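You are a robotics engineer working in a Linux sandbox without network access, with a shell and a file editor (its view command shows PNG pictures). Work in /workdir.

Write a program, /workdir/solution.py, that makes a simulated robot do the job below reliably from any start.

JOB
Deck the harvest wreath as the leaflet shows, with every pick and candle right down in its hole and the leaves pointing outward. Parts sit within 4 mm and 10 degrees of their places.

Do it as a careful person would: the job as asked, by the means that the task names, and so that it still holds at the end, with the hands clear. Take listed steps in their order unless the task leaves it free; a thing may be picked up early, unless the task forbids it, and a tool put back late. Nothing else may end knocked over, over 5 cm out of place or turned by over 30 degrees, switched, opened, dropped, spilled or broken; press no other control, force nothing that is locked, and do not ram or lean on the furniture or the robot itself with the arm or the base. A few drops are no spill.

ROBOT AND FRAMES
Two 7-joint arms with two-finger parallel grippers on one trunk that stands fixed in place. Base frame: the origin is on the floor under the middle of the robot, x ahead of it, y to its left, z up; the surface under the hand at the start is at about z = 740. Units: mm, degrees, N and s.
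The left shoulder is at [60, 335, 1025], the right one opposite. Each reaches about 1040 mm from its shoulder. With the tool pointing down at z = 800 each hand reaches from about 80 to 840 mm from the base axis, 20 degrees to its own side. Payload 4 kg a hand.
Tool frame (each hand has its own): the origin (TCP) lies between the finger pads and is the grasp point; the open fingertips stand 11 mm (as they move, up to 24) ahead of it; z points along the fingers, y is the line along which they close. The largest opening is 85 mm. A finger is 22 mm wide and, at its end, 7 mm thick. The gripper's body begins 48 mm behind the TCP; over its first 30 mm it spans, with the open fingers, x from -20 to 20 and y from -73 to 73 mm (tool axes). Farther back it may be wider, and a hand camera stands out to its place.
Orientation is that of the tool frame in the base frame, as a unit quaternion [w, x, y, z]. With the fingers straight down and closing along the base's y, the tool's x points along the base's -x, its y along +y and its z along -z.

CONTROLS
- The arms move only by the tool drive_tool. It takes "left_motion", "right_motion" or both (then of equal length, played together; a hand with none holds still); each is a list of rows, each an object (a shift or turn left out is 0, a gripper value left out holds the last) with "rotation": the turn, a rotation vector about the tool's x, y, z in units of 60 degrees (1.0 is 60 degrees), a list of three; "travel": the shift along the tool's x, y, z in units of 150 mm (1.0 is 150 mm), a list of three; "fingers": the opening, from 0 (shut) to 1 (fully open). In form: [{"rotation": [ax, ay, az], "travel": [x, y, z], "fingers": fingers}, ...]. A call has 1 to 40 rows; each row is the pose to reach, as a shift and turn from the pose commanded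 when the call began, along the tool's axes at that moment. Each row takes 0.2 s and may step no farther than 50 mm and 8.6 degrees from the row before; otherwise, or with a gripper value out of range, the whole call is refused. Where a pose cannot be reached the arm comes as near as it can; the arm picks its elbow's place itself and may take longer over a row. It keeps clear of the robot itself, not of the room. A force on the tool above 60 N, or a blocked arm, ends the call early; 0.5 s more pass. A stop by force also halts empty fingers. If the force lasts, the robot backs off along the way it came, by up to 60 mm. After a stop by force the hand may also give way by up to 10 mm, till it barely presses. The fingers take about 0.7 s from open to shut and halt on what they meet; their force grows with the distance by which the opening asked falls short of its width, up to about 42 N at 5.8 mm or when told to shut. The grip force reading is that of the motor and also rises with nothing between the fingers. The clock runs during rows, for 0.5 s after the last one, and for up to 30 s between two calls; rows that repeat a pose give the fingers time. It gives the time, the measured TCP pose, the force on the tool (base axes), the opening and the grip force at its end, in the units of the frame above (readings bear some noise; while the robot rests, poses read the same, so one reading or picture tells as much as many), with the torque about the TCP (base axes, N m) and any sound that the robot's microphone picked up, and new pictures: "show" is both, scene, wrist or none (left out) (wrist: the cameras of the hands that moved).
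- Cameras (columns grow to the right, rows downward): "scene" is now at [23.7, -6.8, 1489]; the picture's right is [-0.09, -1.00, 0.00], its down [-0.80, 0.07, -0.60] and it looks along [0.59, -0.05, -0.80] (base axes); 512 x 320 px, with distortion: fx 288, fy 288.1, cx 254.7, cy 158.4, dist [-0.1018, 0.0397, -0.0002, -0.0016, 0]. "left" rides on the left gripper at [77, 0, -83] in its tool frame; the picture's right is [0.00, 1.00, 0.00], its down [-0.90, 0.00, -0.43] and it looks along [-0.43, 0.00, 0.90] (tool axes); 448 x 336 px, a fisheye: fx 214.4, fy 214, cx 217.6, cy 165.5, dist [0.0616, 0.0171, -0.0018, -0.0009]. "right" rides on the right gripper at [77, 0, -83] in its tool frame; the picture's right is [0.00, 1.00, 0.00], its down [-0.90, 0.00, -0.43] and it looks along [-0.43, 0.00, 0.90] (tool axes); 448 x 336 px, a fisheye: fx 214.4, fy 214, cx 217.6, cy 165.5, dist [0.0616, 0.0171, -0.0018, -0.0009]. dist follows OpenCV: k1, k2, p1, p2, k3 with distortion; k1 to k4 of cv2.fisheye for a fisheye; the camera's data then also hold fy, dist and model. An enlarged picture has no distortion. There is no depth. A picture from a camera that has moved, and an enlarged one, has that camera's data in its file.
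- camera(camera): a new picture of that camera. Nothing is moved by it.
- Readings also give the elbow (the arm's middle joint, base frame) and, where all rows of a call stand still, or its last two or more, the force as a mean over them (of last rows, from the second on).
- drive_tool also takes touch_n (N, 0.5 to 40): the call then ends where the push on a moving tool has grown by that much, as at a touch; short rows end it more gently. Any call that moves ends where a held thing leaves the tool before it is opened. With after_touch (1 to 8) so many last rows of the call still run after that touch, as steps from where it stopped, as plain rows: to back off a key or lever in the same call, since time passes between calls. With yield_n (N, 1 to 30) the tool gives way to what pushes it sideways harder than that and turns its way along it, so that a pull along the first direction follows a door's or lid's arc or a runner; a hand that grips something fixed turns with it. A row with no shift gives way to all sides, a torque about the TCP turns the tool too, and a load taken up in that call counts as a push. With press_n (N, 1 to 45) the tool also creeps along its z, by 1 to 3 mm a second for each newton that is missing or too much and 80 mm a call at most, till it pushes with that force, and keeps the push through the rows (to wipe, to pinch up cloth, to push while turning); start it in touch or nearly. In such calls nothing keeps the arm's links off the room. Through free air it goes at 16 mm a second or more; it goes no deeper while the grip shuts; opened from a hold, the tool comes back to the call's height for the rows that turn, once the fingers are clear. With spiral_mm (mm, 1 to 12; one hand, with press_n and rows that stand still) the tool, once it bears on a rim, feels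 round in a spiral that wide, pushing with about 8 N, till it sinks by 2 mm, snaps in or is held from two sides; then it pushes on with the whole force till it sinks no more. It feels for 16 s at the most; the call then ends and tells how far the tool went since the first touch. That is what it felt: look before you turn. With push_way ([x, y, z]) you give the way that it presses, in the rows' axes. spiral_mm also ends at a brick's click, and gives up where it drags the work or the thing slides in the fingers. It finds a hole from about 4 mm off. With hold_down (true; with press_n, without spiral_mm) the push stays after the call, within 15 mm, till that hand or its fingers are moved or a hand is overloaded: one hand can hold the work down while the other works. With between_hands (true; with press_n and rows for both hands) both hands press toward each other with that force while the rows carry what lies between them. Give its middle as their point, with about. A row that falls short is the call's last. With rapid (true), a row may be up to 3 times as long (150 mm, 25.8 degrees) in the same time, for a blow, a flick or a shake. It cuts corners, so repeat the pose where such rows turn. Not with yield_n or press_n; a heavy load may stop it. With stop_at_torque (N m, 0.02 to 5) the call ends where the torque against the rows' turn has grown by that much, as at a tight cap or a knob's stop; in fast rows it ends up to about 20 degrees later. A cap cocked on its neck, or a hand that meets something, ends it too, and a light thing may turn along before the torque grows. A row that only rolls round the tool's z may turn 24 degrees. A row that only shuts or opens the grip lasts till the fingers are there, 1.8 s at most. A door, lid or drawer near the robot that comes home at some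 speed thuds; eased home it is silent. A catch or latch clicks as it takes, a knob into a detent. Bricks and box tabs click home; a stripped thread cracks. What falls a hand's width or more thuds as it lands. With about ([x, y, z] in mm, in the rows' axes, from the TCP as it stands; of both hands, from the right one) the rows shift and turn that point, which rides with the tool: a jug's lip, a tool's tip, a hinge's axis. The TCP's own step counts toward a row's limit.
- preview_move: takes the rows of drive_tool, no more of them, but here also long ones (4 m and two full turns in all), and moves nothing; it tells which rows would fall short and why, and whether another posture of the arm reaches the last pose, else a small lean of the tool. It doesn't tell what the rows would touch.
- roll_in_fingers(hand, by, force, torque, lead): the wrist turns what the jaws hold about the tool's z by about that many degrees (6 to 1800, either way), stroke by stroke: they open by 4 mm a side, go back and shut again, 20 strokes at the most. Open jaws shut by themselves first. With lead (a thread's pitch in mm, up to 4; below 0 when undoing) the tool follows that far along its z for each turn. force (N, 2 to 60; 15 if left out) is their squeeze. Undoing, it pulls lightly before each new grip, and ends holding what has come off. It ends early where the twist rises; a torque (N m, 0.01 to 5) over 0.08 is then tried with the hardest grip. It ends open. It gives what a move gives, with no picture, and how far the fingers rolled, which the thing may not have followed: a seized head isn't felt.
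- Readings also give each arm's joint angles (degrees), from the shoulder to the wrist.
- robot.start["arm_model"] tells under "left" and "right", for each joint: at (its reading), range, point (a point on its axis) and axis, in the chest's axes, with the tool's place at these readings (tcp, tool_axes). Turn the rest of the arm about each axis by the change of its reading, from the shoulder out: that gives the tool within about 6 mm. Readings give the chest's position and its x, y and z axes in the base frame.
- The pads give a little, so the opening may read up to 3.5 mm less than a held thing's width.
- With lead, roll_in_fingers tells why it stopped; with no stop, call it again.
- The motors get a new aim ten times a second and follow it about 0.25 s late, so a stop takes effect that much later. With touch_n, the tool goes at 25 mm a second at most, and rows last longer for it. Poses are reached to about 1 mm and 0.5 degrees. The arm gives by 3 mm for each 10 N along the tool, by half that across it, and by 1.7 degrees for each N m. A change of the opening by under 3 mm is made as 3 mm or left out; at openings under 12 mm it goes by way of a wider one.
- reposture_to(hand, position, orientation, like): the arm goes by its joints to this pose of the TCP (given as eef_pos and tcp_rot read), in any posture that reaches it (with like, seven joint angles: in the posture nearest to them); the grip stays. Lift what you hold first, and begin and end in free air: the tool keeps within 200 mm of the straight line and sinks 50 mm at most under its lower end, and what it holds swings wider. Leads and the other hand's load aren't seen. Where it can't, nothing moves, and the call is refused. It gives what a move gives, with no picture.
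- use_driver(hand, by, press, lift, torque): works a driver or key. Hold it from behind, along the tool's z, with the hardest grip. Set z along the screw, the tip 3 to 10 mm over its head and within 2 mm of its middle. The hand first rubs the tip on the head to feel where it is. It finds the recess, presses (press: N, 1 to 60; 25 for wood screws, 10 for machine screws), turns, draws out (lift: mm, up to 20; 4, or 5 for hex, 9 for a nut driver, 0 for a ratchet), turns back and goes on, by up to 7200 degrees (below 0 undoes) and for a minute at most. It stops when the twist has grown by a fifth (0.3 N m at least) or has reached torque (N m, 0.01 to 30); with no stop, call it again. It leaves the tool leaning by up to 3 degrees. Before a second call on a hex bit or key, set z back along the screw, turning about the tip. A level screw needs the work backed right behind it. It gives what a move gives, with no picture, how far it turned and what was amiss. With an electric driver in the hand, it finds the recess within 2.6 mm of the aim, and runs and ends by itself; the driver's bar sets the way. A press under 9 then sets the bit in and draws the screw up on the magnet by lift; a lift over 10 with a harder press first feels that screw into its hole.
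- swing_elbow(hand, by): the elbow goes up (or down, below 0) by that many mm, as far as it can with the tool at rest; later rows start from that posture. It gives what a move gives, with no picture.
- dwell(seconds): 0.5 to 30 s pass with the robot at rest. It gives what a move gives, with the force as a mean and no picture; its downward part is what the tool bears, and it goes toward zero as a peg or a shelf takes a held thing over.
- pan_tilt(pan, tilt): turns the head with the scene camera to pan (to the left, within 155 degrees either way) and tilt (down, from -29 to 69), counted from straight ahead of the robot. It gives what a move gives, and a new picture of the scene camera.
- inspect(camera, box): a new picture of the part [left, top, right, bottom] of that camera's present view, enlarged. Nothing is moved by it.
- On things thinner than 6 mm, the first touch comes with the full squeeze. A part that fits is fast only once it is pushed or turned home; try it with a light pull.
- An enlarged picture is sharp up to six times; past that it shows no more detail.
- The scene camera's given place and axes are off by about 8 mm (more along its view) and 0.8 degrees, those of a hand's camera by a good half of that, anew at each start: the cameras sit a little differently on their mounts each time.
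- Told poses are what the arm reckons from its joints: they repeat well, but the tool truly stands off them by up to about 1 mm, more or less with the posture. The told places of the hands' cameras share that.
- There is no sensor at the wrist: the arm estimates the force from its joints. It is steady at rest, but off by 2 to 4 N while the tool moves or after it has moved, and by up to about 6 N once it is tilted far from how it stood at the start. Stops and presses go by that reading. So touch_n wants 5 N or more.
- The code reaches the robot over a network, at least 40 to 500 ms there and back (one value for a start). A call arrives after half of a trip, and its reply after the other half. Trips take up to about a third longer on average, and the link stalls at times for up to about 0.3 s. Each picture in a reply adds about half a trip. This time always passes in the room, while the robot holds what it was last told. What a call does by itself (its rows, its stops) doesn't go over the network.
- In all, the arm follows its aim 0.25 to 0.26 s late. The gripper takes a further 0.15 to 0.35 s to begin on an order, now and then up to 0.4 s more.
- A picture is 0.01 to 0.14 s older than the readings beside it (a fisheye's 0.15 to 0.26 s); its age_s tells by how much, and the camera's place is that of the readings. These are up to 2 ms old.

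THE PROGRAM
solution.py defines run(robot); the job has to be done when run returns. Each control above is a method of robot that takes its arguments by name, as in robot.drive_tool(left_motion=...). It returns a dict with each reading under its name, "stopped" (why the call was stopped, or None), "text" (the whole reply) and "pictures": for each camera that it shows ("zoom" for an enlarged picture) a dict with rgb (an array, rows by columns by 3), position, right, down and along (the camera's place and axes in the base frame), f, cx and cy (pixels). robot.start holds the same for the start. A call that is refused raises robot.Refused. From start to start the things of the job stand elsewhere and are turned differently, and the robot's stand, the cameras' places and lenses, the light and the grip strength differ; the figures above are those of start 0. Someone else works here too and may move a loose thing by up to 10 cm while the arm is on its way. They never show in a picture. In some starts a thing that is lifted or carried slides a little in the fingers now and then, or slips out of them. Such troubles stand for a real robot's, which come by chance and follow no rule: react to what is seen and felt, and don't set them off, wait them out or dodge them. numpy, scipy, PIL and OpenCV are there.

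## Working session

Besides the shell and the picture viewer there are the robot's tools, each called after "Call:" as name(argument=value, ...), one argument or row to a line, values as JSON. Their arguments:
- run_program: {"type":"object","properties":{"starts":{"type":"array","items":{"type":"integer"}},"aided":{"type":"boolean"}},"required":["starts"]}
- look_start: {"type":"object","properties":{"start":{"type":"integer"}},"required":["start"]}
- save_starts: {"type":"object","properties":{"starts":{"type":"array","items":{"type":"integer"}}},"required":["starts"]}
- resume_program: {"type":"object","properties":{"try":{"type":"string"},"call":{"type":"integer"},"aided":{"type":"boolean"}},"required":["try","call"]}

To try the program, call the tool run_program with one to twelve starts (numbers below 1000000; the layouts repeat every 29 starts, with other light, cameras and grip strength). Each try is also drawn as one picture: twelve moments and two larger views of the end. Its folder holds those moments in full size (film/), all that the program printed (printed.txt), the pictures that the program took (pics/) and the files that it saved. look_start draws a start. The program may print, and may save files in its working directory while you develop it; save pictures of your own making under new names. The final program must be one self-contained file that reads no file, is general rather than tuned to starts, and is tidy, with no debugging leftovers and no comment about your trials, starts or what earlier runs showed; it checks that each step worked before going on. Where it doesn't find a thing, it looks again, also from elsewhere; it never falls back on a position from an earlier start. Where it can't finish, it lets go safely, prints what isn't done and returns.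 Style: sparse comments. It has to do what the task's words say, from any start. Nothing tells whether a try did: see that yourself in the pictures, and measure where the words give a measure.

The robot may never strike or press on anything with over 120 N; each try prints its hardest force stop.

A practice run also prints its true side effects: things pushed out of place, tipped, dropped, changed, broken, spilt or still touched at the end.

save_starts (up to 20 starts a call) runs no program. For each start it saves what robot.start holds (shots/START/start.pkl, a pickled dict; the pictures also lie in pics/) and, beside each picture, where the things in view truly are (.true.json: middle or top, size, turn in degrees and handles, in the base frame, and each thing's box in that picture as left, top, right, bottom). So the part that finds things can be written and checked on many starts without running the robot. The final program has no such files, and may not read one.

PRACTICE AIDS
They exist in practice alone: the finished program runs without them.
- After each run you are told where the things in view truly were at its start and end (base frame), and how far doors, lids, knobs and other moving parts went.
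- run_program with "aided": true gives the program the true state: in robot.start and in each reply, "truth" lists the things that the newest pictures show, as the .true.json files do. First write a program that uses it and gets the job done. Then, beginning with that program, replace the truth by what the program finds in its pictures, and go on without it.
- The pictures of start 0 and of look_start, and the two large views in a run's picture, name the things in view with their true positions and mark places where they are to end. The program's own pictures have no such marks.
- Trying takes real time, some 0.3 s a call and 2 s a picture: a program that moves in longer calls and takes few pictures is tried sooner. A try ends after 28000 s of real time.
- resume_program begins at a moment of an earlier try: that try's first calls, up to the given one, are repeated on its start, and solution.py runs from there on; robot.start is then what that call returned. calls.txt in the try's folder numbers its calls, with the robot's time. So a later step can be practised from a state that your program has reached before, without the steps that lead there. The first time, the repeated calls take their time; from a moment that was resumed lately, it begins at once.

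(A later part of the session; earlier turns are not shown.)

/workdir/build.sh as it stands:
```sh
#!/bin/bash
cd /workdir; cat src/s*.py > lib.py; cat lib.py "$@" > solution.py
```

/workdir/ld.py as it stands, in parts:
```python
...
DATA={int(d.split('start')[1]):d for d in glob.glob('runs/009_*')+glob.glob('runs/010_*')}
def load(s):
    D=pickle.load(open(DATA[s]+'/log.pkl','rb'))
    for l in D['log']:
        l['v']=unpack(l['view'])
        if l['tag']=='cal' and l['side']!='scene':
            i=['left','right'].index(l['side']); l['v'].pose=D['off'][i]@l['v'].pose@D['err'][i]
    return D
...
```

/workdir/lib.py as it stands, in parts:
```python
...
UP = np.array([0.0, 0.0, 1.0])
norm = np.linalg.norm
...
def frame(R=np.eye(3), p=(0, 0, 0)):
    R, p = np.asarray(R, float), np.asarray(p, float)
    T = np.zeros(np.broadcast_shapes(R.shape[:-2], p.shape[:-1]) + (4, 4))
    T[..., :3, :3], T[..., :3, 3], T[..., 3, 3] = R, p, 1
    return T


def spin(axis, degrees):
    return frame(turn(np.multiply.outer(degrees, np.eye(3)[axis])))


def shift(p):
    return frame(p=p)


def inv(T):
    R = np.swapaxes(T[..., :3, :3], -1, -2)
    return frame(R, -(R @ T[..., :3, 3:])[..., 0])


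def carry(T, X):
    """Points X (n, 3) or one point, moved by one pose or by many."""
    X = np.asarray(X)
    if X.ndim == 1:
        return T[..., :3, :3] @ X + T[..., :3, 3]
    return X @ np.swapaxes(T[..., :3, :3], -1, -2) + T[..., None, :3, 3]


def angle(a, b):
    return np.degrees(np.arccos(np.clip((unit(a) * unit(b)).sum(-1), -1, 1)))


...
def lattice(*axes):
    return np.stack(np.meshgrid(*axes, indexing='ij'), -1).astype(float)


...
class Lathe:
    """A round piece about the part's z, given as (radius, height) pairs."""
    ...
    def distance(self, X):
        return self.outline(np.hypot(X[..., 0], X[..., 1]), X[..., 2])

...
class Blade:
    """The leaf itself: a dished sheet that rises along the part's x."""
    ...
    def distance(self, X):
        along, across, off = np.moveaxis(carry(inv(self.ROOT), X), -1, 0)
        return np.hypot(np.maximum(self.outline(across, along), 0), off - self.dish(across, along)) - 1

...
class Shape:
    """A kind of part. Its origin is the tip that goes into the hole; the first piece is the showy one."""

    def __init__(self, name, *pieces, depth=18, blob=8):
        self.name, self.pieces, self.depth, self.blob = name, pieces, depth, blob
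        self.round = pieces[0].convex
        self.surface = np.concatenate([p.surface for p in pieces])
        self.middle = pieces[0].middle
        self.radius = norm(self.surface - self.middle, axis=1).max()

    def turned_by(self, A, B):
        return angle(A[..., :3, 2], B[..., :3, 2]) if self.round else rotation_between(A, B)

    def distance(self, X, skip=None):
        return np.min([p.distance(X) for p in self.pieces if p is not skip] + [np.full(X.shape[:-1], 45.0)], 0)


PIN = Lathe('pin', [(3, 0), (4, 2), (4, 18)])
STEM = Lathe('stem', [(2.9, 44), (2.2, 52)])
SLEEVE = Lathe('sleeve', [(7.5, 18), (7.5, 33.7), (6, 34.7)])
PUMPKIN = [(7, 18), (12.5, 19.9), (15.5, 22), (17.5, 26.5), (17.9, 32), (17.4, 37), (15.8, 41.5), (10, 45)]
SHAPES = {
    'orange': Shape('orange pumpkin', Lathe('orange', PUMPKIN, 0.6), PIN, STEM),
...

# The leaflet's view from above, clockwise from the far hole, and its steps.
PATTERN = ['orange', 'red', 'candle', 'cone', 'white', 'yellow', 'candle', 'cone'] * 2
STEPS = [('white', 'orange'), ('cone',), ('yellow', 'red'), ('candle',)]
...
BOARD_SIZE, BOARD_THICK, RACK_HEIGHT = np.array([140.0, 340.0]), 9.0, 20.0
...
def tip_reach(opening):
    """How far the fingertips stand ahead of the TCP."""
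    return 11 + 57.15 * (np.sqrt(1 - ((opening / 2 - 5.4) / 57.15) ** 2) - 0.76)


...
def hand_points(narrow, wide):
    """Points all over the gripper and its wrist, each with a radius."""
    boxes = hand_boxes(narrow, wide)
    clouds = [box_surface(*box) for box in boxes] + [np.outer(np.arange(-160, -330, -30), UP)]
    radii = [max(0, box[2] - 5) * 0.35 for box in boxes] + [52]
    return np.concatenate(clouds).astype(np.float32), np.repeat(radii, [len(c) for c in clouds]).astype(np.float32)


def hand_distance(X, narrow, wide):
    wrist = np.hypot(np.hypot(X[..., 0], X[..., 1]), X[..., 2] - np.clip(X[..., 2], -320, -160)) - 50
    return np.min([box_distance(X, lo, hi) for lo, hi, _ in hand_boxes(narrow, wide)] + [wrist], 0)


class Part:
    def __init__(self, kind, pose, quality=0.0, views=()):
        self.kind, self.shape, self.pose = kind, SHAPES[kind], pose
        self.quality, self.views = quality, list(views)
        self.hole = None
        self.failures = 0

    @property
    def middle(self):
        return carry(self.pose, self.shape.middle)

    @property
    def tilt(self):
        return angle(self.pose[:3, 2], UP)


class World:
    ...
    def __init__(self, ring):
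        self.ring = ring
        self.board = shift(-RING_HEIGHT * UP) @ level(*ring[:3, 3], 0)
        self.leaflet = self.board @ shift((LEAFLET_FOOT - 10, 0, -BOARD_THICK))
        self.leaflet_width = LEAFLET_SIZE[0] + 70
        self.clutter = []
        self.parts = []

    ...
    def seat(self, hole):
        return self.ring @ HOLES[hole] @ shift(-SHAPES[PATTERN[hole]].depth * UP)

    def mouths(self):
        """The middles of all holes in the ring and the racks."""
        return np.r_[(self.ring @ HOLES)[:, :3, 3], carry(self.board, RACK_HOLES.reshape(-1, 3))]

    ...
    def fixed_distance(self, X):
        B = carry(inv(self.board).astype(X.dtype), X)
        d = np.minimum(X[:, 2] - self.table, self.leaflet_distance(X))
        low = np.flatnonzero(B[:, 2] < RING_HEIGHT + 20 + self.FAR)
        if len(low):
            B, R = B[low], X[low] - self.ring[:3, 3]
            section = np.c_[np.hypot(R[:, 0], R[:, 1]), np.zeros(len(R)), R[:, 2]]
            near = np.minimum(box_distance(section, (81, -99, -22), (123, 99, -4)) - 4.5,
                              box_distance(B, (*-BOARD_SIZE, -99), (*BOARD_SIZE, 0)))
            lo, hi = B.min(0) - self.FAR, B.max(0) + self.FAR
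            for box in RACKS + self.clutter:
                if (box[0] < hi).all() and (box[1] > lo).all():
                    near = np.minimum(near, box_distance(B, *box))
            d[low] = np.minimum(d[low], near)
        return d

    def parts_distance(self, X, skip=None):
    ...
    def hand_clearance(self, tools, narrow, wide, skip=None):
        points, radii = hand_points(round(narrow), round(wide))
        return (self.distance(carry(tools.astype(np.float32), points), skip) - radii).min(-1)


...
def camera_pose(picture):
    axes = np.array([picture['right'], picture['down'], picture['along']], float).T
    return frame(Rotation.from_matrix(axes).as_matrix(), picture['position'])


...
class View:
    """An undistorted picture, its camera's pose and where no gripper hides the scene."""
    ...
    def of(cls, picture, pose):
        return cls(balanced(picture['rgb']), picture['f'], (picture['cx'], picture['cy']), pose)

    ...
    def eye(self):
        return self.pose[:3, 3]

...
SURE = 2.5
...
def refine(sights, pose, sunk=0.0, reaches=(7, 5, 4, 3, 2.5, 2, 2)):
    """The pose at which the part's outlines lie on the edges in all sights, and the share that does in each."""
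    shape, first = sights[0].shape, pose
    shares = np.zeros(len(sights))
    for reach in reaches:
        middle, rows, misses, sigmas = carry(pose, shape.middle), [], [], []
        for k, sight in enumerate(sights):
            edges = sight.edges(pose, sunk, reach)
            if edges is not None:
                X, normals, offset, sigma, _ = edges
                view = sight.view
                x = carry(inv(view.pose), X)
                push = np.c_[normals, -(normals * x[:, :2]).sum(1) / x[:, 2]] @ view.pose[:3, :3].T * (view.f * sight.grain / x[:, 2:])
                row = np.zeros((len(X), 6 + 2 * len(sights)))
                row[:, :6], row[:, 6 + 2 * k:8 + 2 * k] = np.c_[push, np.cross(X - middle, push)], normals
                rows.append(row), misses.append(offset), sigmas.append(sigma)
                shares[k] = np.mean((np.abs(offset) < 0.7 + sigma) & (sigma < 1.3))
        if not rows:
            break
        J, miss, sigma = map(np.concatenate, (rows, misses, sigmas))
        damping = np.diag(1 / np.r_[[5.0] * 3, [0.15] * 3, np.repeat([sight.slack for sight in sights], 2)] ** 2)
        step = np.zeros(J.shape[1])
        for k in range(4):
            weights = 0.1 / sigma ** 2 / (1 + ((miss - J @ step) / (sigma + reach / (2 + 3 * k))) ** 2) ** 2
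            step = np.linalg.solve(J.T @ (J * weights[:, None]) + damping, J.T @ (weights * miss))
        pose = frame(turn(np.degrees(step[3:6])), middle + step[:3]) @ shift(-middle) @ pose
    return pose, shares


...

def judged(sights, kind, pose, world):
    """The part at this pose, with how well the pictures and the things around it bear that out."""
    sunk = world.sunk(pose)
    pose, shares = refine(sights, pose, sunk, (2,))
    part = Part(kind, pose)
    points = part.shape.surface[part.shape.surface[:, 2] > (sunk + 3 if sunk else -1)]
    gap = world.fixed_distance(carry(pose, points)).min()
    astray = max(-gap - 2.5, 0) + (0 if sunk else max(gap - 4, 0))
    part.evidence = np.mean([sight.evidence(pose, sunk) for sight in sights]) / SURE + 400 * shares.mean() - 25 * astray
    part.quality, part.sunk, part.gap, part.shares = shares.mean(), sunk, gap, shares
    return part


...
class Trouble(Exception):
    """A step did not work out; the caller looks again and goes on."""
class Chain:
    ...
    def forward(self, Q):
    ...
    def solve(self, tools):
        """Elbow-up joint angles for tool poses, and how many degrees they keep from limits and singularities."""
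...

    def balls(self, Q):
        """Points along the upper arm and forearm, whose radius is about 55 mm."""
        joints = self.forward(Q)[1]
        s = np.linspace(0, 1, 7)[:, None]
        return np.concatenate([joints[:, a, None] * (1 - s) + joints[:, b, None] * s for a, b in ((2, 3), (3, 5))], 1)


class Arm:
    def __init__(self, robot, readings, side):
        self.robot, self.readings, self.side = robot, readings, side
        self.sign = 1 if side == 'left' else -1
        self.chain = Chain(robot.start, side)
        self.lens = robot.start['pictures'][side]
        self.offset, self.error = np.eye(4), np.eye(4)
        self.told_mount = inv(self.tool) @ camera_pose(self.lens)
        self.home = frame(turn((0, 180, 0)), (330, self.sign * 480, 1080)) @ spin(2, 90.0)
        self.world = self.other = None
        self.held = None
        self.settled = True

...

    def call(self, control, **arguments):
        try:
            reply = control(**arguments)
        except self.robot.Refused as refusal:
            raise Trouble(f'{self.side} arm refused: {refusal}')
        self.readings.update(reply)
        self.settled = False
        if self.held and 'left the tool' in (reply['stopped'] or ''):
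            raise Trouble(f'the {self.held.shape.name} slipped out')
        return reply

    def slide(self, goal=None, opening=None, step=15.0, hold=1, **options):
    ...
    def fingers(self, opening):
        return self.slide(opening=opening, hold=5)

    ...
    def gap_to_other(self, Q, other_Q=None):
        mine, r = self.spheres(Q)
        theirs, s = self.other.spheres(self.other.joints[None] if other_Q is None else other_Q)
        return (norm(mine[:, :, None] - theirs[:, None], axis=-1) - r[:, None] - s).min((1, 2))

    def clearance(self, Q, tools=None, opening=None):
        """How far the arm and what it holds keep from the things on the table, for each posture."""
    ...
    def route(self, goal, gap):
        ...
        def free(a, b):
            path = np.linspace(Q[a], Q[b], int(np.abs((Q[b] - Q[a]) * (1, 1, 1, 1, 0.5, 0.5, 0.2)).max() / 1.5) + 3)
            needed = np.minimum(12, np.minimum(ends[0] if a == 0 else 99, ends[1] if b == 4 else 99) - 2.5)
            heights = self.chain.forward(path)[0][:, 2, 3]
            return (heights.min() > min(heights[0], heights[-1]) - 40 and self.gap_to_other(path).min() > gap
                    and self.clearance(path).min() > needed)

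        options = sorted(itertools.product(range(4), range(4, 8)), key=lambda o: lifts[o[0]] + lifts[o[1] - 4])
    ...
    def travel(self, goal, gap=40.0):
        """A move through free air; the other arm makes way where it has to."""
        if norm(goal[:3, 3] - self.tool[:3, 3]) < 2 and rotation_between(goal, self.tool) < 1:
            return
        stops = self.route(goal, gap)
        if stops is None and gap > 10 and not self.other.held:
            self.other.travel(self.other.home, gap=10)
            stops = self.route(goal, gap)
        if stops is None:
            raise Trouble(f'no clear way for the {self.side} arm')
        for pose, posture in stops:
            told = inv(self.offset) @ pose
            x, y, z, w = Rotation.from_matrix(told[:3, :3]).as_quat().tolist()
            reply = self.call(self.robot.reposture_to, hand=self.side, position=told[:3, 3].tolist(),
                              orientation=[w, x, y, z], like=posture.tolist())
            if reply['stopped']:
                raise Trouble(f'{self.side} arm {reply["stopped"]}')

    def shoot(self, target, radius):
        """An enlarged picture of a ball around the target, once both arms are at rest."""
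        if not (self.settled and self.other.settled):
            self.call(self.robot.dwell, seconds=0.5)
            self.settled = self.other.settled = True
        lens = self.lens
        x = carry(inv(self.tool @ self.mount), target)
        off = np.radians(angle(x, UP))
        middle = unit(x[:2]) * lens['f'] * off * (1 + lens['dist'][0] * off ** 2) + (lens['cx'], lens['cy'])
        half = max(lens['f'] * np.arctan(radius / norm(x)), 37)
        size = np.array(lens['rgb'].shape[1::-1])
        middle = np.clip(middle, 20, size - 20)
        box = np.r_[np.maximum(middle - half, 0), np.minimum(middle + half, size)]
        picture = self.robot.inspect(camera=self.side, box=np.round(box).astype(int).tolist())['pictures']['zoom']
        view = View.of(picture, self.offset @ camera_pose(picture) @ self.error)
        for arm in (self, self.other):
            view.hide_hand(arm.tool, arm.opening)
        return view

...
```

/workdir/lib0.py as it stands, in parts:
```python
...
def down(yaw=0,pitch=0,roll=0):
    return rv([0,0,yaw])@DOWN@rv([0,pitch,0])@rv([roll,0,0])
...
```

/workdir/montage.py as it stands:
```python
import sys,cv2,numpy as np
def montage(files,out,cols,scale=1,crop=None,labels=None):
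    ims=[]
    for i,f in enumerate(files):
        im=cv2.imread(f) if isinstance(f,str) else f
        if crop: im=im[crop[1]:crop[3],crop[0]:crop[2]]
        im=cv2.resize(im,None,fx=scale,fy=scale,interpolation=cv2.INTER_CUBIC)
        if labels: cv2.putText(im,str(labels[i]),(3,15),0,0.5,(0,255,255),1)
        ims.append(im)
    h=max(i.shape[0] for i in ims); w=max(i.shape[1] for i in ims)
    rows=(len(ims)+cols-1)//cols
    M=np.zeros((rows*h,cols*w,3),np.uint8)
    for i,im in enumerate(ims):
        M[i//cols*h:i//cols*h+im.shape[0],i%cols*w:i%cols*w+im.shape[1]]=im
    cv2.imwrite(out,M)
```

```bash
cd /workdir && python - <<'EOF'
s=open('src/s1_geom.py').read()
s=s.replace('''    """A kind of part. Its origin is the tip that goes into the hole; the first piece is the showy one."""

    def __init__(self, name, *pieces, depth=18, blob=8):
        self.name, self.pieces, self.depth, self.blob = name, pieces, depth, blob
''','''    """A kind of part. Its origin is the tip that goes into the hole; the first piece is the showy one.

    It is gripped within a span of heights, where it has that width. Rests are the tilts at which it can be laid down.
    """

    def __init__(self, name, pieces, span, width, rests, depth=18, blob=8):
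        self.name, self.pieces, self.depth, self.blob = name, pieces, depth, blob
        self.span, self.width, self.rests = span, width, rests
''')
a=s.index("SHAPES = {"); b=s.index("# The leaflet's view")
s=s[:a]+'''CONE = [(10, 18), (14, 27), (15.3, 37), (14.4, 47), (10.5, 57), (5, 66), (1, 69)]
CANDLE = [(10.5, 0), (10.5, 78), (9, 84), (2, 87)]
SHAPES = {
    'orange': Shape('orange pumpkin', (Lathe('orange', PUMPKIN, 0.6), PIN, STEM), (29, 34), 36.7, (60, 75)),
    'white': Shape('white pumpkin', (Lathe('white', PUMPKIN, 0.6), PIN, STEM), (29, 34), 36.7, (60, 75)),
    'cone': Shape('pine cone', (Lathe('cone', CONE, 1.0), PIN), (33, 43), 33.7, (72,)),
    'red': Shape('red leaf', (Blade('red'), SLEEVE, PIN), (20, 34), 15.0, (55, 70, 85, 100), blob=6),
    'yellow': Shape('yellow leaf', (Blade('yellow'), SLEEVE, PIN), (20, 34), 15.0, (55, 70, 85, 100), blob=6),
    'candle': Shape('candle', (Lathe('wax', CANDLE),), (40, 78), 20.7, (0, 90), depth=21, blob=7),
}

'''+s[b:]
s=s.replace('''    def __init__(self, kind, pose, quality=0.0, views=()):
        self.kind, self.shape, self.pose = kind, SHAPES[kind], pose
        self.quality, self.views = quality, list(views)
        self.hole = None
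        self.failures = 0
''','''    def __init__(self, kind, pose, quality=0.0, evidence=0.0, sights=()):
        self.kind, self.shape, self.pose = kind, SHAPES[kind], pose
        self.quality, self.evidence, self.sights = quality, evidence, list(sights)
        self.hole = None
''')
s=s.replace("        self.clutter = []\n","").replace("RACKS + self.clutter","RACKS")
s=s.replace('''    def mouths(self):''','''    def empty_holes(self, kinds=SHAPES):
        filled = [part.hole for part in self.parts]
        return [hole for hole, kind in enumerate(PATTERN) if kind in kinds and hole not in filled]

    def move_ring(self, ring):
        for part in self.parts:
            if part.hole is not None:
                part.pose = ring @ inv(self.ring) @ part.pose
        self.ring = ring

    def mouths(self):''')
open('src/s1_geom.py','w').write(s)

s=open('src/s3_parts.py').read()
a=s.index("def judged(")
s=s[:a]+'''def judged(sights, kind, pose, world):
    """The part at this pose, with how well the pictures and the things around it bear that out."""
    sunk, surface = world.sunk(pose), SHAPES[kind].surface
    pose, shares = refine(sights, pose, sunk, (2,))
    gap = world.fixed_distance(carry(pose, surface[surface[:, 2] > (sunk + 3 if sunk else -1)])).min()
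    astray = max(-gap - 2.5, 0) + (0 if sunk else max(gap - 4, 0))
    evidence = np.mean([sight.evidence(pose, sunk) for sight in sights]) / SURE + 400 * shares.mean() - 25 * astray
    return Part(kind, pose, shares.mean(), evidence, sights)

'''
s=s.replace("    shape, first = sights[0].shape, pose\n","    shape = sights[0].shape\n")
open('src/s3_parts.py','w').write(s)

s=open('src/s4_arm.py').read()
s=s.replace('''    def balls(self, Q):''','''    def stretch(self, position, direction):
        """The wrist's distance from the shoulder for such tool poses, as a share of the arm's length."""
        shoulder, elbow, wrist = self.points[[1, 3, 5]]
        back = norm(self.tool[:3, 3] - wrist)
        return norm(position - back * direction - shoulder, axis=-1) / (norm(elbow - shoulder) + norm(wrist - elbow))

    def balls(self, Q):''')
s=s.replace('''        self.offset, self.error = np.eye(4), np.eye(4)
        self.told_mount = inv(self.tool) @ camera_pose(self.lens)
''','''        self.offset, self.error, self.bias = np.eye(4), np.eye(4), np.eye(4)
        self.told_mount = inv(self.tool) @ camera_pose(self.lens)
        self.told_pairs = []
''')
s=s.replace('''    @property
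    def tool(self):
        w, x, y, z = self.readings[self.side + '_tcp_rot']
        return self.offset @ frame(Rotation.from_quat((x, y, z, w)).as_matrix(), self.readings[self.side + '_eef_pos'])
''','''    @property
    def told(self):
        w, x, y, z = self.readings[self.side + '_tcp_rot']
        return frame(Rotation.from_quat((x, y, z, w)).as_matrix(), self.readings[self.side + '_eef_pos'])

    @property
    def tool(self):
        return self.offset @ self.bias @ self.told
''')
s=s.replace('''    def call(self, control, **arguments):''','''    def find_bias(self):
        """Splits the told gap from tool to camera into the mount and a constant shift of the tool's reading."""
        A = np.concatenate([np.c_[tool[:3, :3], np.eye(3)] for tool, _ in self.told_pairs] + [0.2 * np.eye(6)[3:]])
        b = np.concatenate([eye - tool[:3, 3] for tool, eye in self.told_pairs] + [np.zeros(3)])
        x = np.linalg.lstsq(A, b, rcond=None)[0]
        self.told_mount[:3, 3], self.bias = x[:3], shift(x[3:])

    def call(self, control, **arguments):''')
s=s.replace('''        if self.held and 'left the tool' in (reply['stopped'] or ''):
            raise Trouble(f'the {self.held.shape.name} slipped out')
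        return reply
''','''        if self.held and not self.grips(self.held.shape):
            raise Trouble(f'the {self.held.shape.name} slipped out')
        return reply

    def grips(self, shape):
        return abs(self.opening - shape.width) < 5
''')
s=s.replace("told = inv(self.offset) @ pose","told = inv(self.offset @ self.bias) @ pose")
s=s.replace('''            heights = self.chain.forward(path)[0][:, 2, 3]
            return (heights.min() > min(heights[0], heights[-1]) - 40 and self.gap_to_other(path).min() > gap
                    and self.clearance(path).min() > needed)
''','''            X = self.chain.forward(path)[0][:, :3, 3]
            stray = norm(X[:, None] - np.linspace(X[0], X[-1], 20), axis=-1).min(1).max()
            return (stray < 170 and X[:, 2].min() > min(X[0, 2], X[-1, 2]) - 40 and self.gap_to_other(path).min() > gap
                    and self.clearance(path).min() > needed)
''')
s=s.replace('''        view = View.of(picture, self.offset''','''        self.told_pairs.append((self.told, np.array(picture['position'])))
        view = View.of(picture, self.offset''')
open('src/s4_arm.py','w').write(s)
EOF
cat > src/s5_plan.py <<'EOF'
# ---------------------------------------------------------------- planning

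PLAY = 3.0


@lru_cache(maxsize=None)
def grasps(kind):
    """Tool poses in the part's frame, and what each costs for a poor hold."""
    shape = SHAPES[kind]
    (lo, hi), reach = shape.span, tip_reach(shape.width)
    heights = np.linspace(lo, hi, 7)[1::2] if hi - lo > 20 else [(lo + hi) / 2]
    if shape.round:
        twists, asides, depths, flips = [0], (-4, 0, 4), (6, 10, 14), [0]
    else:
        twists, asides, depths, flips = (-24, -12, 0, 12, 24), (-7, -5, -2.5, 0, 2.5, 5, 7), (1, 3, 5), (0, 180)
    twist, height, lean, aside, depth, flip = lattice(twists, heights, range(0, 360, 10), asides, depths, flips).reshape(-1, 6).T
    G = spin(2, twist) @ shift(np.outer(height, UP)) @ spin(1, lean) @ shift(np.c_[aside, 0 * aside, depth - reach]) @ spin(2, flip)
    x, _, z = np.moveaxis(carry(inv(G), np.outer(np.arange(lo, hi + 1), UP)), -1, 0)
    within = np.minimum(11 - np.abs(x), np.minimum(reach - z, z - reach + 30))
    hold = np.minimum(np.clip(within / 8, 0, 1).sum(1) / min(hi - lo + 1, 20), 1)
    G, hold = G[hold > 0.2], hold[hold > 0.2]
    axis = np.outer(np.linspace(0, shape.surface[:, 2].max(), 12), UP)
    room = hand_distance(carry(inv(G), axis), shape.width, shape.width).min(1) - shape.width / 2 + 3
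    if not shape.round:
        room = np.minimum(room, hand_distance(carry(inv(G), shape.pieces[0].surface), shape.width, shape.width + 14).min(1))
    cost = 5 * (1 - hold) ** 2 + np.maximum(3 - room, 0) ** 2 * 0.7
    return G[room > 1.2], cost[room > 1.2]


def spins(shape, step=15.0):
    return spin(2, np.arange(0, 360, step) if shape.round else [0.0])


def clearance_at(world, tools, part, play=PLAY):
    """The hand's room with open fingers at these poses, and with shut ones on its way up from there."""
    width = part.shape.width
    room = world.hand_clearance(tools, width, width + 2 * play, part)
    for height in (9, 20):
        free = room > -1
        room[free] = np.minimum(room[free], world.hand_clearance(shift(height * UP) @ tools[free], width, width, part) + 1)
    return room


def opening_at(world, tool, part):
    """The opening that leaves the most room on both faces of the fingers."""
    plays = np.array([7, 5.5, 4, 3, 2])
    width = part.shape.width
    rooms = np.array([world.hand_clearance(tool, width, width + 2 * play, part) for play in plays])
    return width + 2 * plays[np.argmax(np.minimum(plays - 1, rooms) + 0.05 * plays)]


class Options:
    """The cost of each grasp at each pose of the part, worked out only as far as needed."""

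    def __init__(self, arm, part, grasps, poses, cost=0.0):
        self.arm, self.part, self.grasps, self.poses = arm, part, grasps, poses
        direction, position = np.moveaxis(poses[:, :3] @ grasps[:, None, :, 2:], -1, 0)
        tilt, stretch = angle(direction, -UP), arm.chain.stretch(position, direction)
        cost = cost + (tilt / 32) ** 2 + (np.maximum(stretch - 0.93, 0) / 0.04) ** 2 + np.maximum(-arm.sign * position[..., 1], 0) / 150
        self.cost = np.where((tilt < 72) & (stretch < 0.99), cost, np.inf)
        self.known = np.isinf(self.cost)

    @property
    def sure(self):
        return np.where(self.known, self.cost, np.inf)

    def work_out(self, rows, count=4):
        pending = np.where(self.cost[rows] < self.sure[rows].min(1, keepdims=True), self.cost[rows], np.inf)
        columns = np.argsort(pending, 1)[:, :count]
        wanted = np.isfinite(np.take_along_axis(pending, columns, 1))
        rows, columns = np.broadcast_to(rows[:, None], columns.shape)[wanted], columns[wanted]
        if not len(rows):
            return
        tools, world, chain = self.poses[columns] @ self.grasps[rows], self.arm.world, self.arm.chain
        Q, slack = chain.solve(np.r_[tools, tools @ shift(-70 * UP)])
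        slack = slack.reshape(2, -1).min(0)
        room = np.where(slack > 2, world.distance(chain.balls(Q[:len(tools)])).min(1) - 68, -9)
        if (room > 0).any():
            room[room > 0] = np.minimum(room[room > 0], clearance_at(world, tools[room > 0], self.part))
        extra = (np.maximum(6 - room, 0) / 2.4) ** 2 + 4 * np.maximum(1.5 - room, 0) + (np.maximum(15 - slack, 0) / 8) ** 2
        self.cost[rows, columns] += np.where(room > -1, extra, np.inf)
        self.known[rows, columns] = True


def cheapest(base, tables, limit):
    """The grasp that is cheapest over all tables together: its cost, itself and the part's pose in each table."""
    for patience in np.arange(60) * 0.12:
        bound = base + sum(table.cost.min(1) for table in tables)
        sure = base + sum(table.sure.min(1) for table in tables)
        if bound.min() + patience >= min(sure.min(), limit):
            break
        rows = np.argsort(bound)[:10]
        for table in tables:
            table.work_out(rows[bound[rows] < limit])
    best = sure.argmin()
    return sure[best], tables[0].grasps[best], [table.poses[table.sure[best].argmin()] for table in tables]


def seats(world, part):
    """The poses at which the part may end in the ring."""
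    loose = [other for other in world.parts if other.hole is None and other is not part]
    poses = [world.seat(hole) for hole in world.empty_holes([part.kind])]
    poses = [pose @ spins(part.shape) for pose in poses
             if all(other.shape.distance(carry(inv(other.pose) @ pose, part.shape.surface)).min() > -2 for other in loose)]
    return np.concatenate(poses + [np.zeros((0, 4, 4))]), 0.0


def rests(world, part):
    """Poses at which the part may be laid on a free spot in front of the board, and their costs."""
    shape = part.shape
    spots = carry(world.board, lattice([-BOARD_SIZE[0] - 75], np.arange(-180, 181, 30), [-BOARD_THICK]).reshape(-1, 3))
    free = np.minimum(world.parts_distance(spots + 15 * UP, part), world.fixed_distance(spots + 45 * UP) * 2)
    spot = spots[np.argmax(np.minimum(free, 85) - 0.03 * np.abs(spots[:, 1] - world.ring[1, 3]))]
    yaw, tilt = lattice(range(0, 360, 30), shape.rests).reshape(-1, 2).T
    poses = spin(2, yaw) @ spin(1, tilt) @ shift(-np.mean(shape.span) * UP)
    poses = shift(spot + np.outer(1.5 - carry(poses, shape.surface)[..., 2].min(1), UP)) @ poses
    turns = spins(shape, 30.0)
    return (poses[:, None] @ turns).reshape(-1, 4, 4), np.repeat((tilt - shape.rests[0]) / 20, len(turns))


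def plan_pick(arms, part, targets, limit):
    """The arm and the tool pose that take the part so that it can reach one of the targets, or None."""
    G, base = grasps(part.kind)
    best = None
    for arm in sorted(arms, key=lambda arm: -arm.sign * part.middle[1]) if len(targets[0]) else ():
        poses = part.pose @ spins(part.shape)
        usable = np.isfinite(Options(arm, part, G, poses).cost).any(1)
        if usable.any():
            tables = [Options(arm, part, G[usable], poses), Options(arm, part, G[usable], *targets)]
            cost, grasp, (pose, _) = cheapest(base[usable], tables, limit)
            if cost < limit:
                best, limit = (arm, pose @ grasp), cost - 1.5
    return best


def plan_place(arm, targets, limit):
    """The best of the targets for what the arm holds, or None."""
    if not len(targets[0]):
        return None
    cost, _, (pose,) = cheapest(np.zeros(1), [Options(arm, arm.held, inv(arm.held.pose)[None], *targets)], limit)
    return pose if cost < limit else None

EOF
cat > tp.py <<'EOF'
from ld import *
import lib,sys,time
from multiprocessing import Pool
np.set_printoptions(precision=1,suppress=True,linewidth=200)
class Rb: pass
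R=pickle.load(open('fits.pkl','rb'))
def one(s):
    rb=Rb(); rb.start=pickle.load(open(f'shots/{s%29}/start.pkl','rb')); rd=dict(rb.start)
    arms=[Arm(rb,rd,x) for x in ('left','right')]
    V,w=pickle.load(open(f'/tmp/views{s}.pkl','rb'))
    for a in arms: a.world=w
    for s_,_,_,p in R:
        if s_==s and p.quality>0.57 and not any(norm(q.middle-carry(p.pose,SHAPES[p.kind].middle))<15 for q in w.parts):
            w.parts.append(Part(p.kind,p.pose))
    out=[f'== {s} ring {w.ring[:2,3]} n {len(w.parts)}']
    for kinds in STEPS:
        for p in [p for p in w.parts if p.kind in kinds]:
          for rep in range(3):
            t=time.process_time(); tg=seats; r=plan_pick(arms,p,seats(w,p),25)
            if r is None: tg=rests; r=plan_pick(arms,p,rests(w,p),40)
            if r is None: out.append(f'{p.kind} {p.middle} t{p.tilt:.0f} NO PLAN {time.process_time()-t:.1f}s'); break
            arm,tool=r; c0=clearance_at(w,tool[None],p)[0]; o0=opening_at(w,tool,p)-p.shape.width
            arm.held=Part(p.kind,inv(tool)@p.pose); w.parts.remove(p)
            pose=plan_place(arm,tg(w,arm.held),40); t2=pose@inv(arm.held.pose)
            g=carry(arm.held.pose,UP*np.mean(p.shape.span))
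            hole=int(norm(w.mouths()[:16]-pose[:3,3],axis=1).argmin()) if tg is seats else None
            out.append(f'{p.kind:6s} t{p.tilt:3.0f} {arm.side[0]} tilt {angle(tool[:3,2],-UP):2.0f} clr {c0:4.1f} play {o0/2:.0f} | x {g[0]:+.0f} d {tip_reach(p.shape.width)-g[2]:2.0f} | {hole} tilt {angle(t2[:3,2],-UP):2.0f} clr {clearance_at(w,t2[None],p)[0]:4.1f} {time.process_time()-t:.1f}s')
            arm.held=None; p.pose=pose; p.hole=hole; w.parts.append(p)
            if hole is not None: break
    return '\n'.join(out)
if __name__=='__main__':
    with Pool(2) as P:
        for o in P.imap(one,list(map(int,sys.argv[1:])) or sorted(DATA)): print(o)
EOF
export OMP_NUM_THREADS=1 OPENBLAS_NUM_THREADS=1; ./build.sh && python tp.py 29 38 51 40
```

```text
== 29 ring [606.7  -5.4] n 16
orange t  3 r tilt  3 clr 15.9 play 7 | x -0 d  6 | 8 tilt  0 clr  7.0 0.9s
orange t  5 l tilt  5 clr 24.4 play 7 | x -4 d  6 | 0 tilt 10 clr  5.9 0.4s
white  t  2 l tilt  2 clr  8.1 play 7 | x -0 d  6 | 12 tilt  0 clr  7.0 1.2s
white  t 64 r tilt 19 clr  2.1 play 6 | x -4 d  6 | 4 tilt 50 clr  3.8 3.4s
cone   t  4 r tilt  4 clr  7.8 play 7 | x +4 d 10 | 3 tilt  0 clr  8.2 0.2s
cone   t  3 l tilt  3 clr  8.6 play 7 | x +4 d 10 | 11 tilt  0 clr  9.5 0.2s
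cone   t  1 r tilt  1 clr  9.0 play 7 | x +4 d 10 | 7 tilt  0 clr  9.5 0.2s
cone   t  3 l tilt  7 clr  6.6 play 7 | x -0 d 10 | 15 tilt 10 clr  7.8 0.2s
red    t 36 l tilt  5 clr  8.5 play 7 | x +7 d  5 | None tilt 15 clr 13.2 0.5s
red    t 55 r tilt  5 clr 14.1 play 7 | x -7 d  5 | None tilt  5 clr 14.1 0.3s
red    t 55 r tilt  5 clr 14.1 play 7 | x -7 d  5 | None tilt  5 clr 14.1 0.3s
red    t 57 r tilt 15 clr  7.7 play 7 | x +7 d  5 | None tilt  5 clr 14.1 0.3s
red    t 55 l tilt  5 clr 14.1 play 7 | x -7 d  5 | None tilt  5 clr 14.1 0.3s
red    t 55 l tilt  5 clr 14.1 play 7 | x -7 d  5 | None tilt  5 clr 14.1 0.4s
yellow t  2 l tilt  8 clr  3.3 play 7 | x -7 d  3 | None tilt 45 clr 11.3 0.6s
yellow t 55 r tilt  5 clr 14.1 play 7 | x +7 d  5 | None tilt  5 clr 14.1 0.3s
yellow t 55 r tilt  5 clr 14.1 play 7 | x -7 d  5 | None tilt  5 clr 14.1 0.3s
yellow t 56 r tilt 15 clr  5.8 play 7 | x -7 d  5 | None tilt  5 clr  8.4 0.2s
yellow t 55 r tilt  5 clr  8.4 play 7 | x -7 d  5 | None tilt  5 clr  8.8 0.4s
yellow t 55 r tilt  5 clr  8.8 play 7 | x -7 d  5 | None tilt  5 clr  8.8 0.4s
candle t  1 r tilt  1 clr 13.9 play 7 | x +4 d 19 | 2 tilt  0 clr  6.2 0.2s
candle t  1 l tilt  1 clr 13.8 play 7 | x +4 d 19 | 10 tilt  0 clr  6.2 0.2s
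candle t  1 r tilt  1 clr 18.2 play 7 | x +4 d 19 | 6 tilt  0 clr  7.5 0.2s
candle t  0 l tilt  0 clr 18.3 play 7 | x +4 d 19 | 14 tilt  0 clr  6.2 0.2s
== 38 ring [704.5 -71.8] n 16
orange t  2 l tilt  2 clr 24.2 play 7 | x -0 d  6 | 8 tilt  0 clr  7.0 0.8s
orange t 63 r tilt 23 clr  6.0 play 7 | x +4 d  6 | 0 tilt 40 clr  3.9 0.9s
white  t  2 l tilt  8 clr  7.6 play 7 | x -4 d  6 | 12 tilt 10 clr  5.9 0.6s
white  t  2 r tilt  2 clr  7.7 play 7 | x -0 d  6 | 4 tilt  0 clr  7.0 1.1s
cone   t  4 l tilt  7 clr  8.5 play 7 | x +0 d 10 | 11 tilt 10 clr  7.8 0.2s
cone   t  3 r tilt  7 clr  7.8 play 7 | x +0 d 10 | 3 tilt 10 clr  7.8 0.2s
cone   t  3 r tilt 17 clr  5.6 play 7 | x -4 d 10 | 7 tilt 20 clr  7.7 0.2s
cone   t 75 l tilt 35 clr  2.8 play 7 | x +4 d  6 | None tilt 41 clr  2.7 1.0s
cone   t 72 r tilt 42 clr  3.6 play 7 | x -4 d  6 | 15 tilt 30 clr  6.4 1.0s
red    t 65 r tilt 17 clr  3.7 play 6 | x -7 d  5 | None tilt  5 clr 12.9 0.6s
red    t 55 r tilt  5 clr 14.1 play 7 | x -7 d  5 | None tilt  5 clr 14.1 0.3s
red    t 55 r tilt  5 clr 14.1 play 7 | x -7 d  5 | None tilt  5 clr 14.1 0.3s
red    t 57 l tilt 15 clr  7.5 play 7 | x -7 d  5 | None tilt  5 clr 14.1 0.3s
red    t 55 l tilt  5 clr 14.1 play 7 | x -7 d  5 | None tilt  5 clr 14.1 0.3s
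red    t 55 l tilt  5 clr 14.1 play 7 | x -7 d  5 | None tilt  5 clr 14.1 0.3s
yellow t 57 l tilt 36 clr  1.4 play 3 | x -7 d  3 | None tilt 20 clr 26.1 1.6s
yellow t 70 r tilt 10 clr 24.7 play 7 | x -7 d  5 | None tilt  5 clr 12.9 0.2s
yellow t 55 r tilt  5 clr 14.1 play 7 | x -7 d  5 | None tilt  5 clr 14.1 0.2s
yellow t  2 r tilt  8 clr  2.9 play 7 | x +7 d  3 | None tilt 45 clr 12.0 0.3s
yellow t 55 r tilt  5 clr 14.1 play 7 | x -7 d  5 | None tilt  5 clr  8.8 0.3s
yellow t 55 r tilt  5 clr  8.8 play 7 | x -7 d  5 | None tilt  5 clr  8.8 0.2s
candle t  1 l tilt 10 clr 11.3 play 7 | x +2 d 18 | 10 tilt 10 clr  6.9 0.2s
candle t  1 r tilt  1 clr 15.1 play 7 | x +4 d 19 | 6 tilt  0 clr  9.0 0.2s
candle t  1 l tilt 19 clr 14.8 play 7 | x +4 d 18 | 14 tilt 20 clr  8.2 0.2s
candle t  1 r tilt  9 clr 20.4 play 7 | x +4 d 14 | 2 tilt 10 clr  9.5 0.2s
== 51 ring [ 604.6 -114.4] n 16
orange t 26 l tilt 17 clr  7.9 play 7 | x +0 d  6 | 8 tilt 10 clr  5.2 0.9s
orange t  1 r tilt  1 clr 25.5 play 7 | x +0 d  6 | 0 tilt  0 clr  7.0 0.6s
white  t  3 r tilt  3 clr  7.4 play 7 | x -0 d  6 | 4 tilt  0 clr  7.0 1.3s
white  t  2 l tilt  2 clr  6.7 play 7 | x -0 d  6 | 12 tilt  0 clr  7.0 1.2s
cone   t  2 l tilt  8 clr  7.8 play 7 | x +0 d 10 | 11 tilt 10 clr  7.3 0.2s
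cone   t  0 l tilt 10 clr  6.5 play 7 | x +0 d 10 | 7 tilt 10 clr  7.8 0.2s
cone   t  7 r tilt  7 clr  6.2 play 7 | x +0 d 10 | 3 tilt  0 clr  9.2 0.2s
cone   t  2 r tilt  2 clr  7.3 play 7 | x +0 d 10 | 15 tilt  0 clr  9.2 0.2s
red    t153 r tilt 37 clr  2.4 play 4 | x +7 d  1 | None tilt 71 clr 11.7 2.1s
red    t100 r tilt  0 clr 38.0 play 7 | x +0 d  3 | None tilt 30 clr 13.4 0.3s
red    t 70 r tilt 10 clr 24.7 play 7 | x -7 d  5 | None tilt  5 clr 12.9 0.3s
red    t 47 l tilt  9 clr  7.9 play 7 | x -7 d  5 | None tilt  5 clr 14.1 0.3s
red    t 55 l tilt  5 clr 14.1 play 7 | x -7 d  5 | None tilt  5 clr 14.1 0.4s
red    t 55 r tilt  5 clr 14.1 play 7 | x +7 d  5 | None tilt  5 clr 14.1 0.4s
yellow [551.1 148.1 770.6] t35 NO PLAN 0.4s
yellow t 65 r tilt 16 clr  4.6 play 6 | x -7 d  5 | None tilt  5 clr 12.9 0.2s
yellow t 55 r tilt  5 clr 14.1 play 7 | x -7 d  5 | None tilt  5 clr 14.1 0.3s
yellow t 55 r tilt  5 clr 14.1 play 7 | x -7 d  5 | None tilt  5 clr 14.1 0.3s
candle t  0 r tilt  0 clr 15.1 play 7 | x -0 d 19 | 2 tilt  0 clr  7.0 0.2s
candle t  1 r tilt  1 clr 18.0 play 7 | x +4 d 19 | 6 tilt  0 clr  6.2 0.2s
candle t  1 l tilt  1 clr 15.0 play 7 | x +4 d 10 | 10 tilt  0 clr  6.0 0.2s
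candle t  0 l tilt 10 clr 20.6 play 7 | x +4 d 14 | 14 tilt 10 clr 15.0 0.2s
== 40 ring [612.6 -61.3] n 16
orange t 88 l tilt 19 clr  2.6 play 4 | x -4 d  6 | 0 tilt 70 clr  4.4 2.3s
orange t  1 r tilt  1 clr 24.7 play 7 | x -0 d  6 | 8 tilt  0 clr  7.0 0.6s
white  t  1 r tilt  1 clr 10.7 play 7 | x -0 d 10 | 4 tilt  0 clr  3.0 1.2s
white  t  3 l tilt  3 clr  6.7 play 7 | x -0 d  6 | 12 tilt  0 clr  7.0 1.3s
cone   t  4 l tilt  4 clr  7.5 play 7 | x +4 d 10 | 11 tilt  0 clr  8.2 0.2s
cone   t  4 r tilt  4 clr  8.1 play 7 | x +0 d 10 | 3 tilt  0 clr  9.2 0.2s
cone   t  7 r tilt  3 clr  6.9 play 7 | x -0 d 10 | 7 tilt 10 clr  7.3 0.2s
cone   t 62 l tilt  8 clr  6.5 play 7 | x +0 d 10 | None tilt  2 clr  7.7 0.5s
cone   t 72 r tilt 42 clr  6.3 play 7 | x +0 d  6 | 15 tilt 30 clr  6.5 0.5s
red    t 37 l tilt  5 clr 10.6 play 7 | x +7 d  5 | None tilt 15 clr 12.9 0.3s
red    t 55 r tilt  5 clr 14.1 play 7 | x -7 d  5 | None tilt  5 clr 14.1 0.3s
red    t 55 r tilt  5 clr 14.1 play 7 | x -7 d  5 | None tilt  5 clr 14.1 0.4s
red    t 56 r tilt 13 clr  5.5 play 7 | x +7 d  5 | None tilt  5 clr 12.9 0.3s
red    t 55 l tilt  5 clr 14.1 play 7 | x -7 d  5 | None tilt  5 clr 14.1 0.3s
red    t 55 l tilt  5 clr 14.1 play 7 | x -7 d  5 | None tilt  5 clr 14.1 0.4s
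yellow t  2 l tilt  8 clr  2.0 play 7 | x -7 d  3 | None tilt 45 clr 14.5 0.5s
yellow t 55 r tilt  5 clr 14.1 play 7 | x -7 d  5 | None tilt  5 clr 14.1 0.3s
yellow t 55 r tilt  5 clr 14.1 play 7 | x -7 d  5 | None tilt  5 clr 14.1 0.3s
yellow t  2 r tilt  8 clr  3.0 play 7 | x +7 d  3 | None tilt 45 clr 13.1 0.4s
yellow t 55 r tilt  5 clr 14.0 play 7 | x -7 d  5 | None tilt  5 clr  8.8 0.4s
yellow t 55 r tilt  5 clr  8.8 play 7 | x -7 d  5 | None tilt  5 clr  8.8 0.4s
candle t  0 l tilt  0 clr 14.7 play 7 | x +4 d 19 | 10 tilt  0 clr  6.2 0.2s
candle t  1 l tilt  9 clr 16.9 play 7 | x +2 d 18 | 14 tilt 10 clr  6.9 0.2s
candle t  1 r tilt  1 clr 11.9 play 7 | x +4 d 19 | 2 tilt  0 clr 13.5 0.3s
candle t  1 r tilt  1 clr 18.9 play 7 | x +4 d 19 | 6 tilt  0 clr  6.2 0.2s
```

```bash
cd /workdir && export OMP_NUM_THREADS=1 OPENBLAS_NUM_THREADS=1 && cat > t.py <<'EOF'
from ld import *
np.set_printoptions(precision=1,suppress=True,linewidth=200)
V,w=pickle.load(open(f'/tmp/views29.pkl','rb'))
for h,k in enumerate(PATTERN):
    if k in('orange','white','cone'): p=Part(k,w.seat(h)); p.hole=h; w.parts.append(p)
G,c=grasps('red'); print(len(G))
p=Part('red',np.eye(4)); T=w.seat(9)@G; tilt=angle(T[:,:3,2],-UP); m=tilt<60
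G,c,T,tilt=G[m],c[m],T[m],tilt[m]; print(len(G))
for play in (3,1.5):
  r=clearance_at(w,T,p,play)
  for i in np.argsort(-r)[:40:3]:
    g=carry(inv(G[i]),UP*27); print(play,'clr %.1f cost %.1f tilt %.0f lean %.0f y %s x %.1f d %.0f'%(r[i],c[i],tilt[i],np.degrees(np.arcsin(G[i][0,2])),(G[i][:2,1]*10),g[0],tip_reach(15)-g[2]))
P,rad=hand_points(15,21)
for i in np.argsort(-r)[:3]:
    d=w.distance(carry(T[i],P))-rad; j=np.argsort(d)[:3]; print(P[j],d[j])
EOF
python t.py
```

```text
736
14
3 clr -2.8 cost 4.7 tilt 10 lean 10 y [ 0. 10.] x -7.0 d 3
3 clr -2.9 cost 3.9 tilt 20 lean 20 y [  0. -10.] x 7.0 d 5
3 clr -3.0 cost 4.3 tilt 10 lean 10 y [  0. -10.] x 7.0 d 5
3 clr -4.8 cost 3.7 tilt 30 lean 30 y [ 0. 10.] x -7.0 d 5
3 clr -8.5 cost 3.8 tilt 50 lean 50 y [  0. -10.] x 7.0 d 5
1.5 clr -1.2 cost 4.7 tilt 10 lean 10 y [ 0. 10.] x -7.0 d 3
1.5 clr -1.5 cost 4.4 tilt 20 lean 20 y [  0. -10.] x 7.0 d 3
1.5 clr -2.4 cost 3.9 tilt 20 lean 20 y [  0. -10.] x 7.0 d 5
1.5 clr -4.8 cost 3.7 tilt 30 lean 30 y [ 0. 10.] x -7.0 d 5
1.5 clr -8.5 cost 3.8 tilt 50 lean 50 y [  0. -10.] x 7.0 d 5
[[ 0.  24.  13.9]
 [ 0.  24.  18.2]
 [-4.  24.  13.9]] [-2.8 -2.8 -2.5]
[[  0.  -24.   13.9]
 [  0.  -24.   18.2]
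 [  4.  -24.   13.9]] [-2.8 -2.8 -2.5]
[[ 0.  24.  13.9]
 [ 0.  24.  18.2]
 [-4.  24.  13.9]] [-3.  -2.8 -2.8]
```

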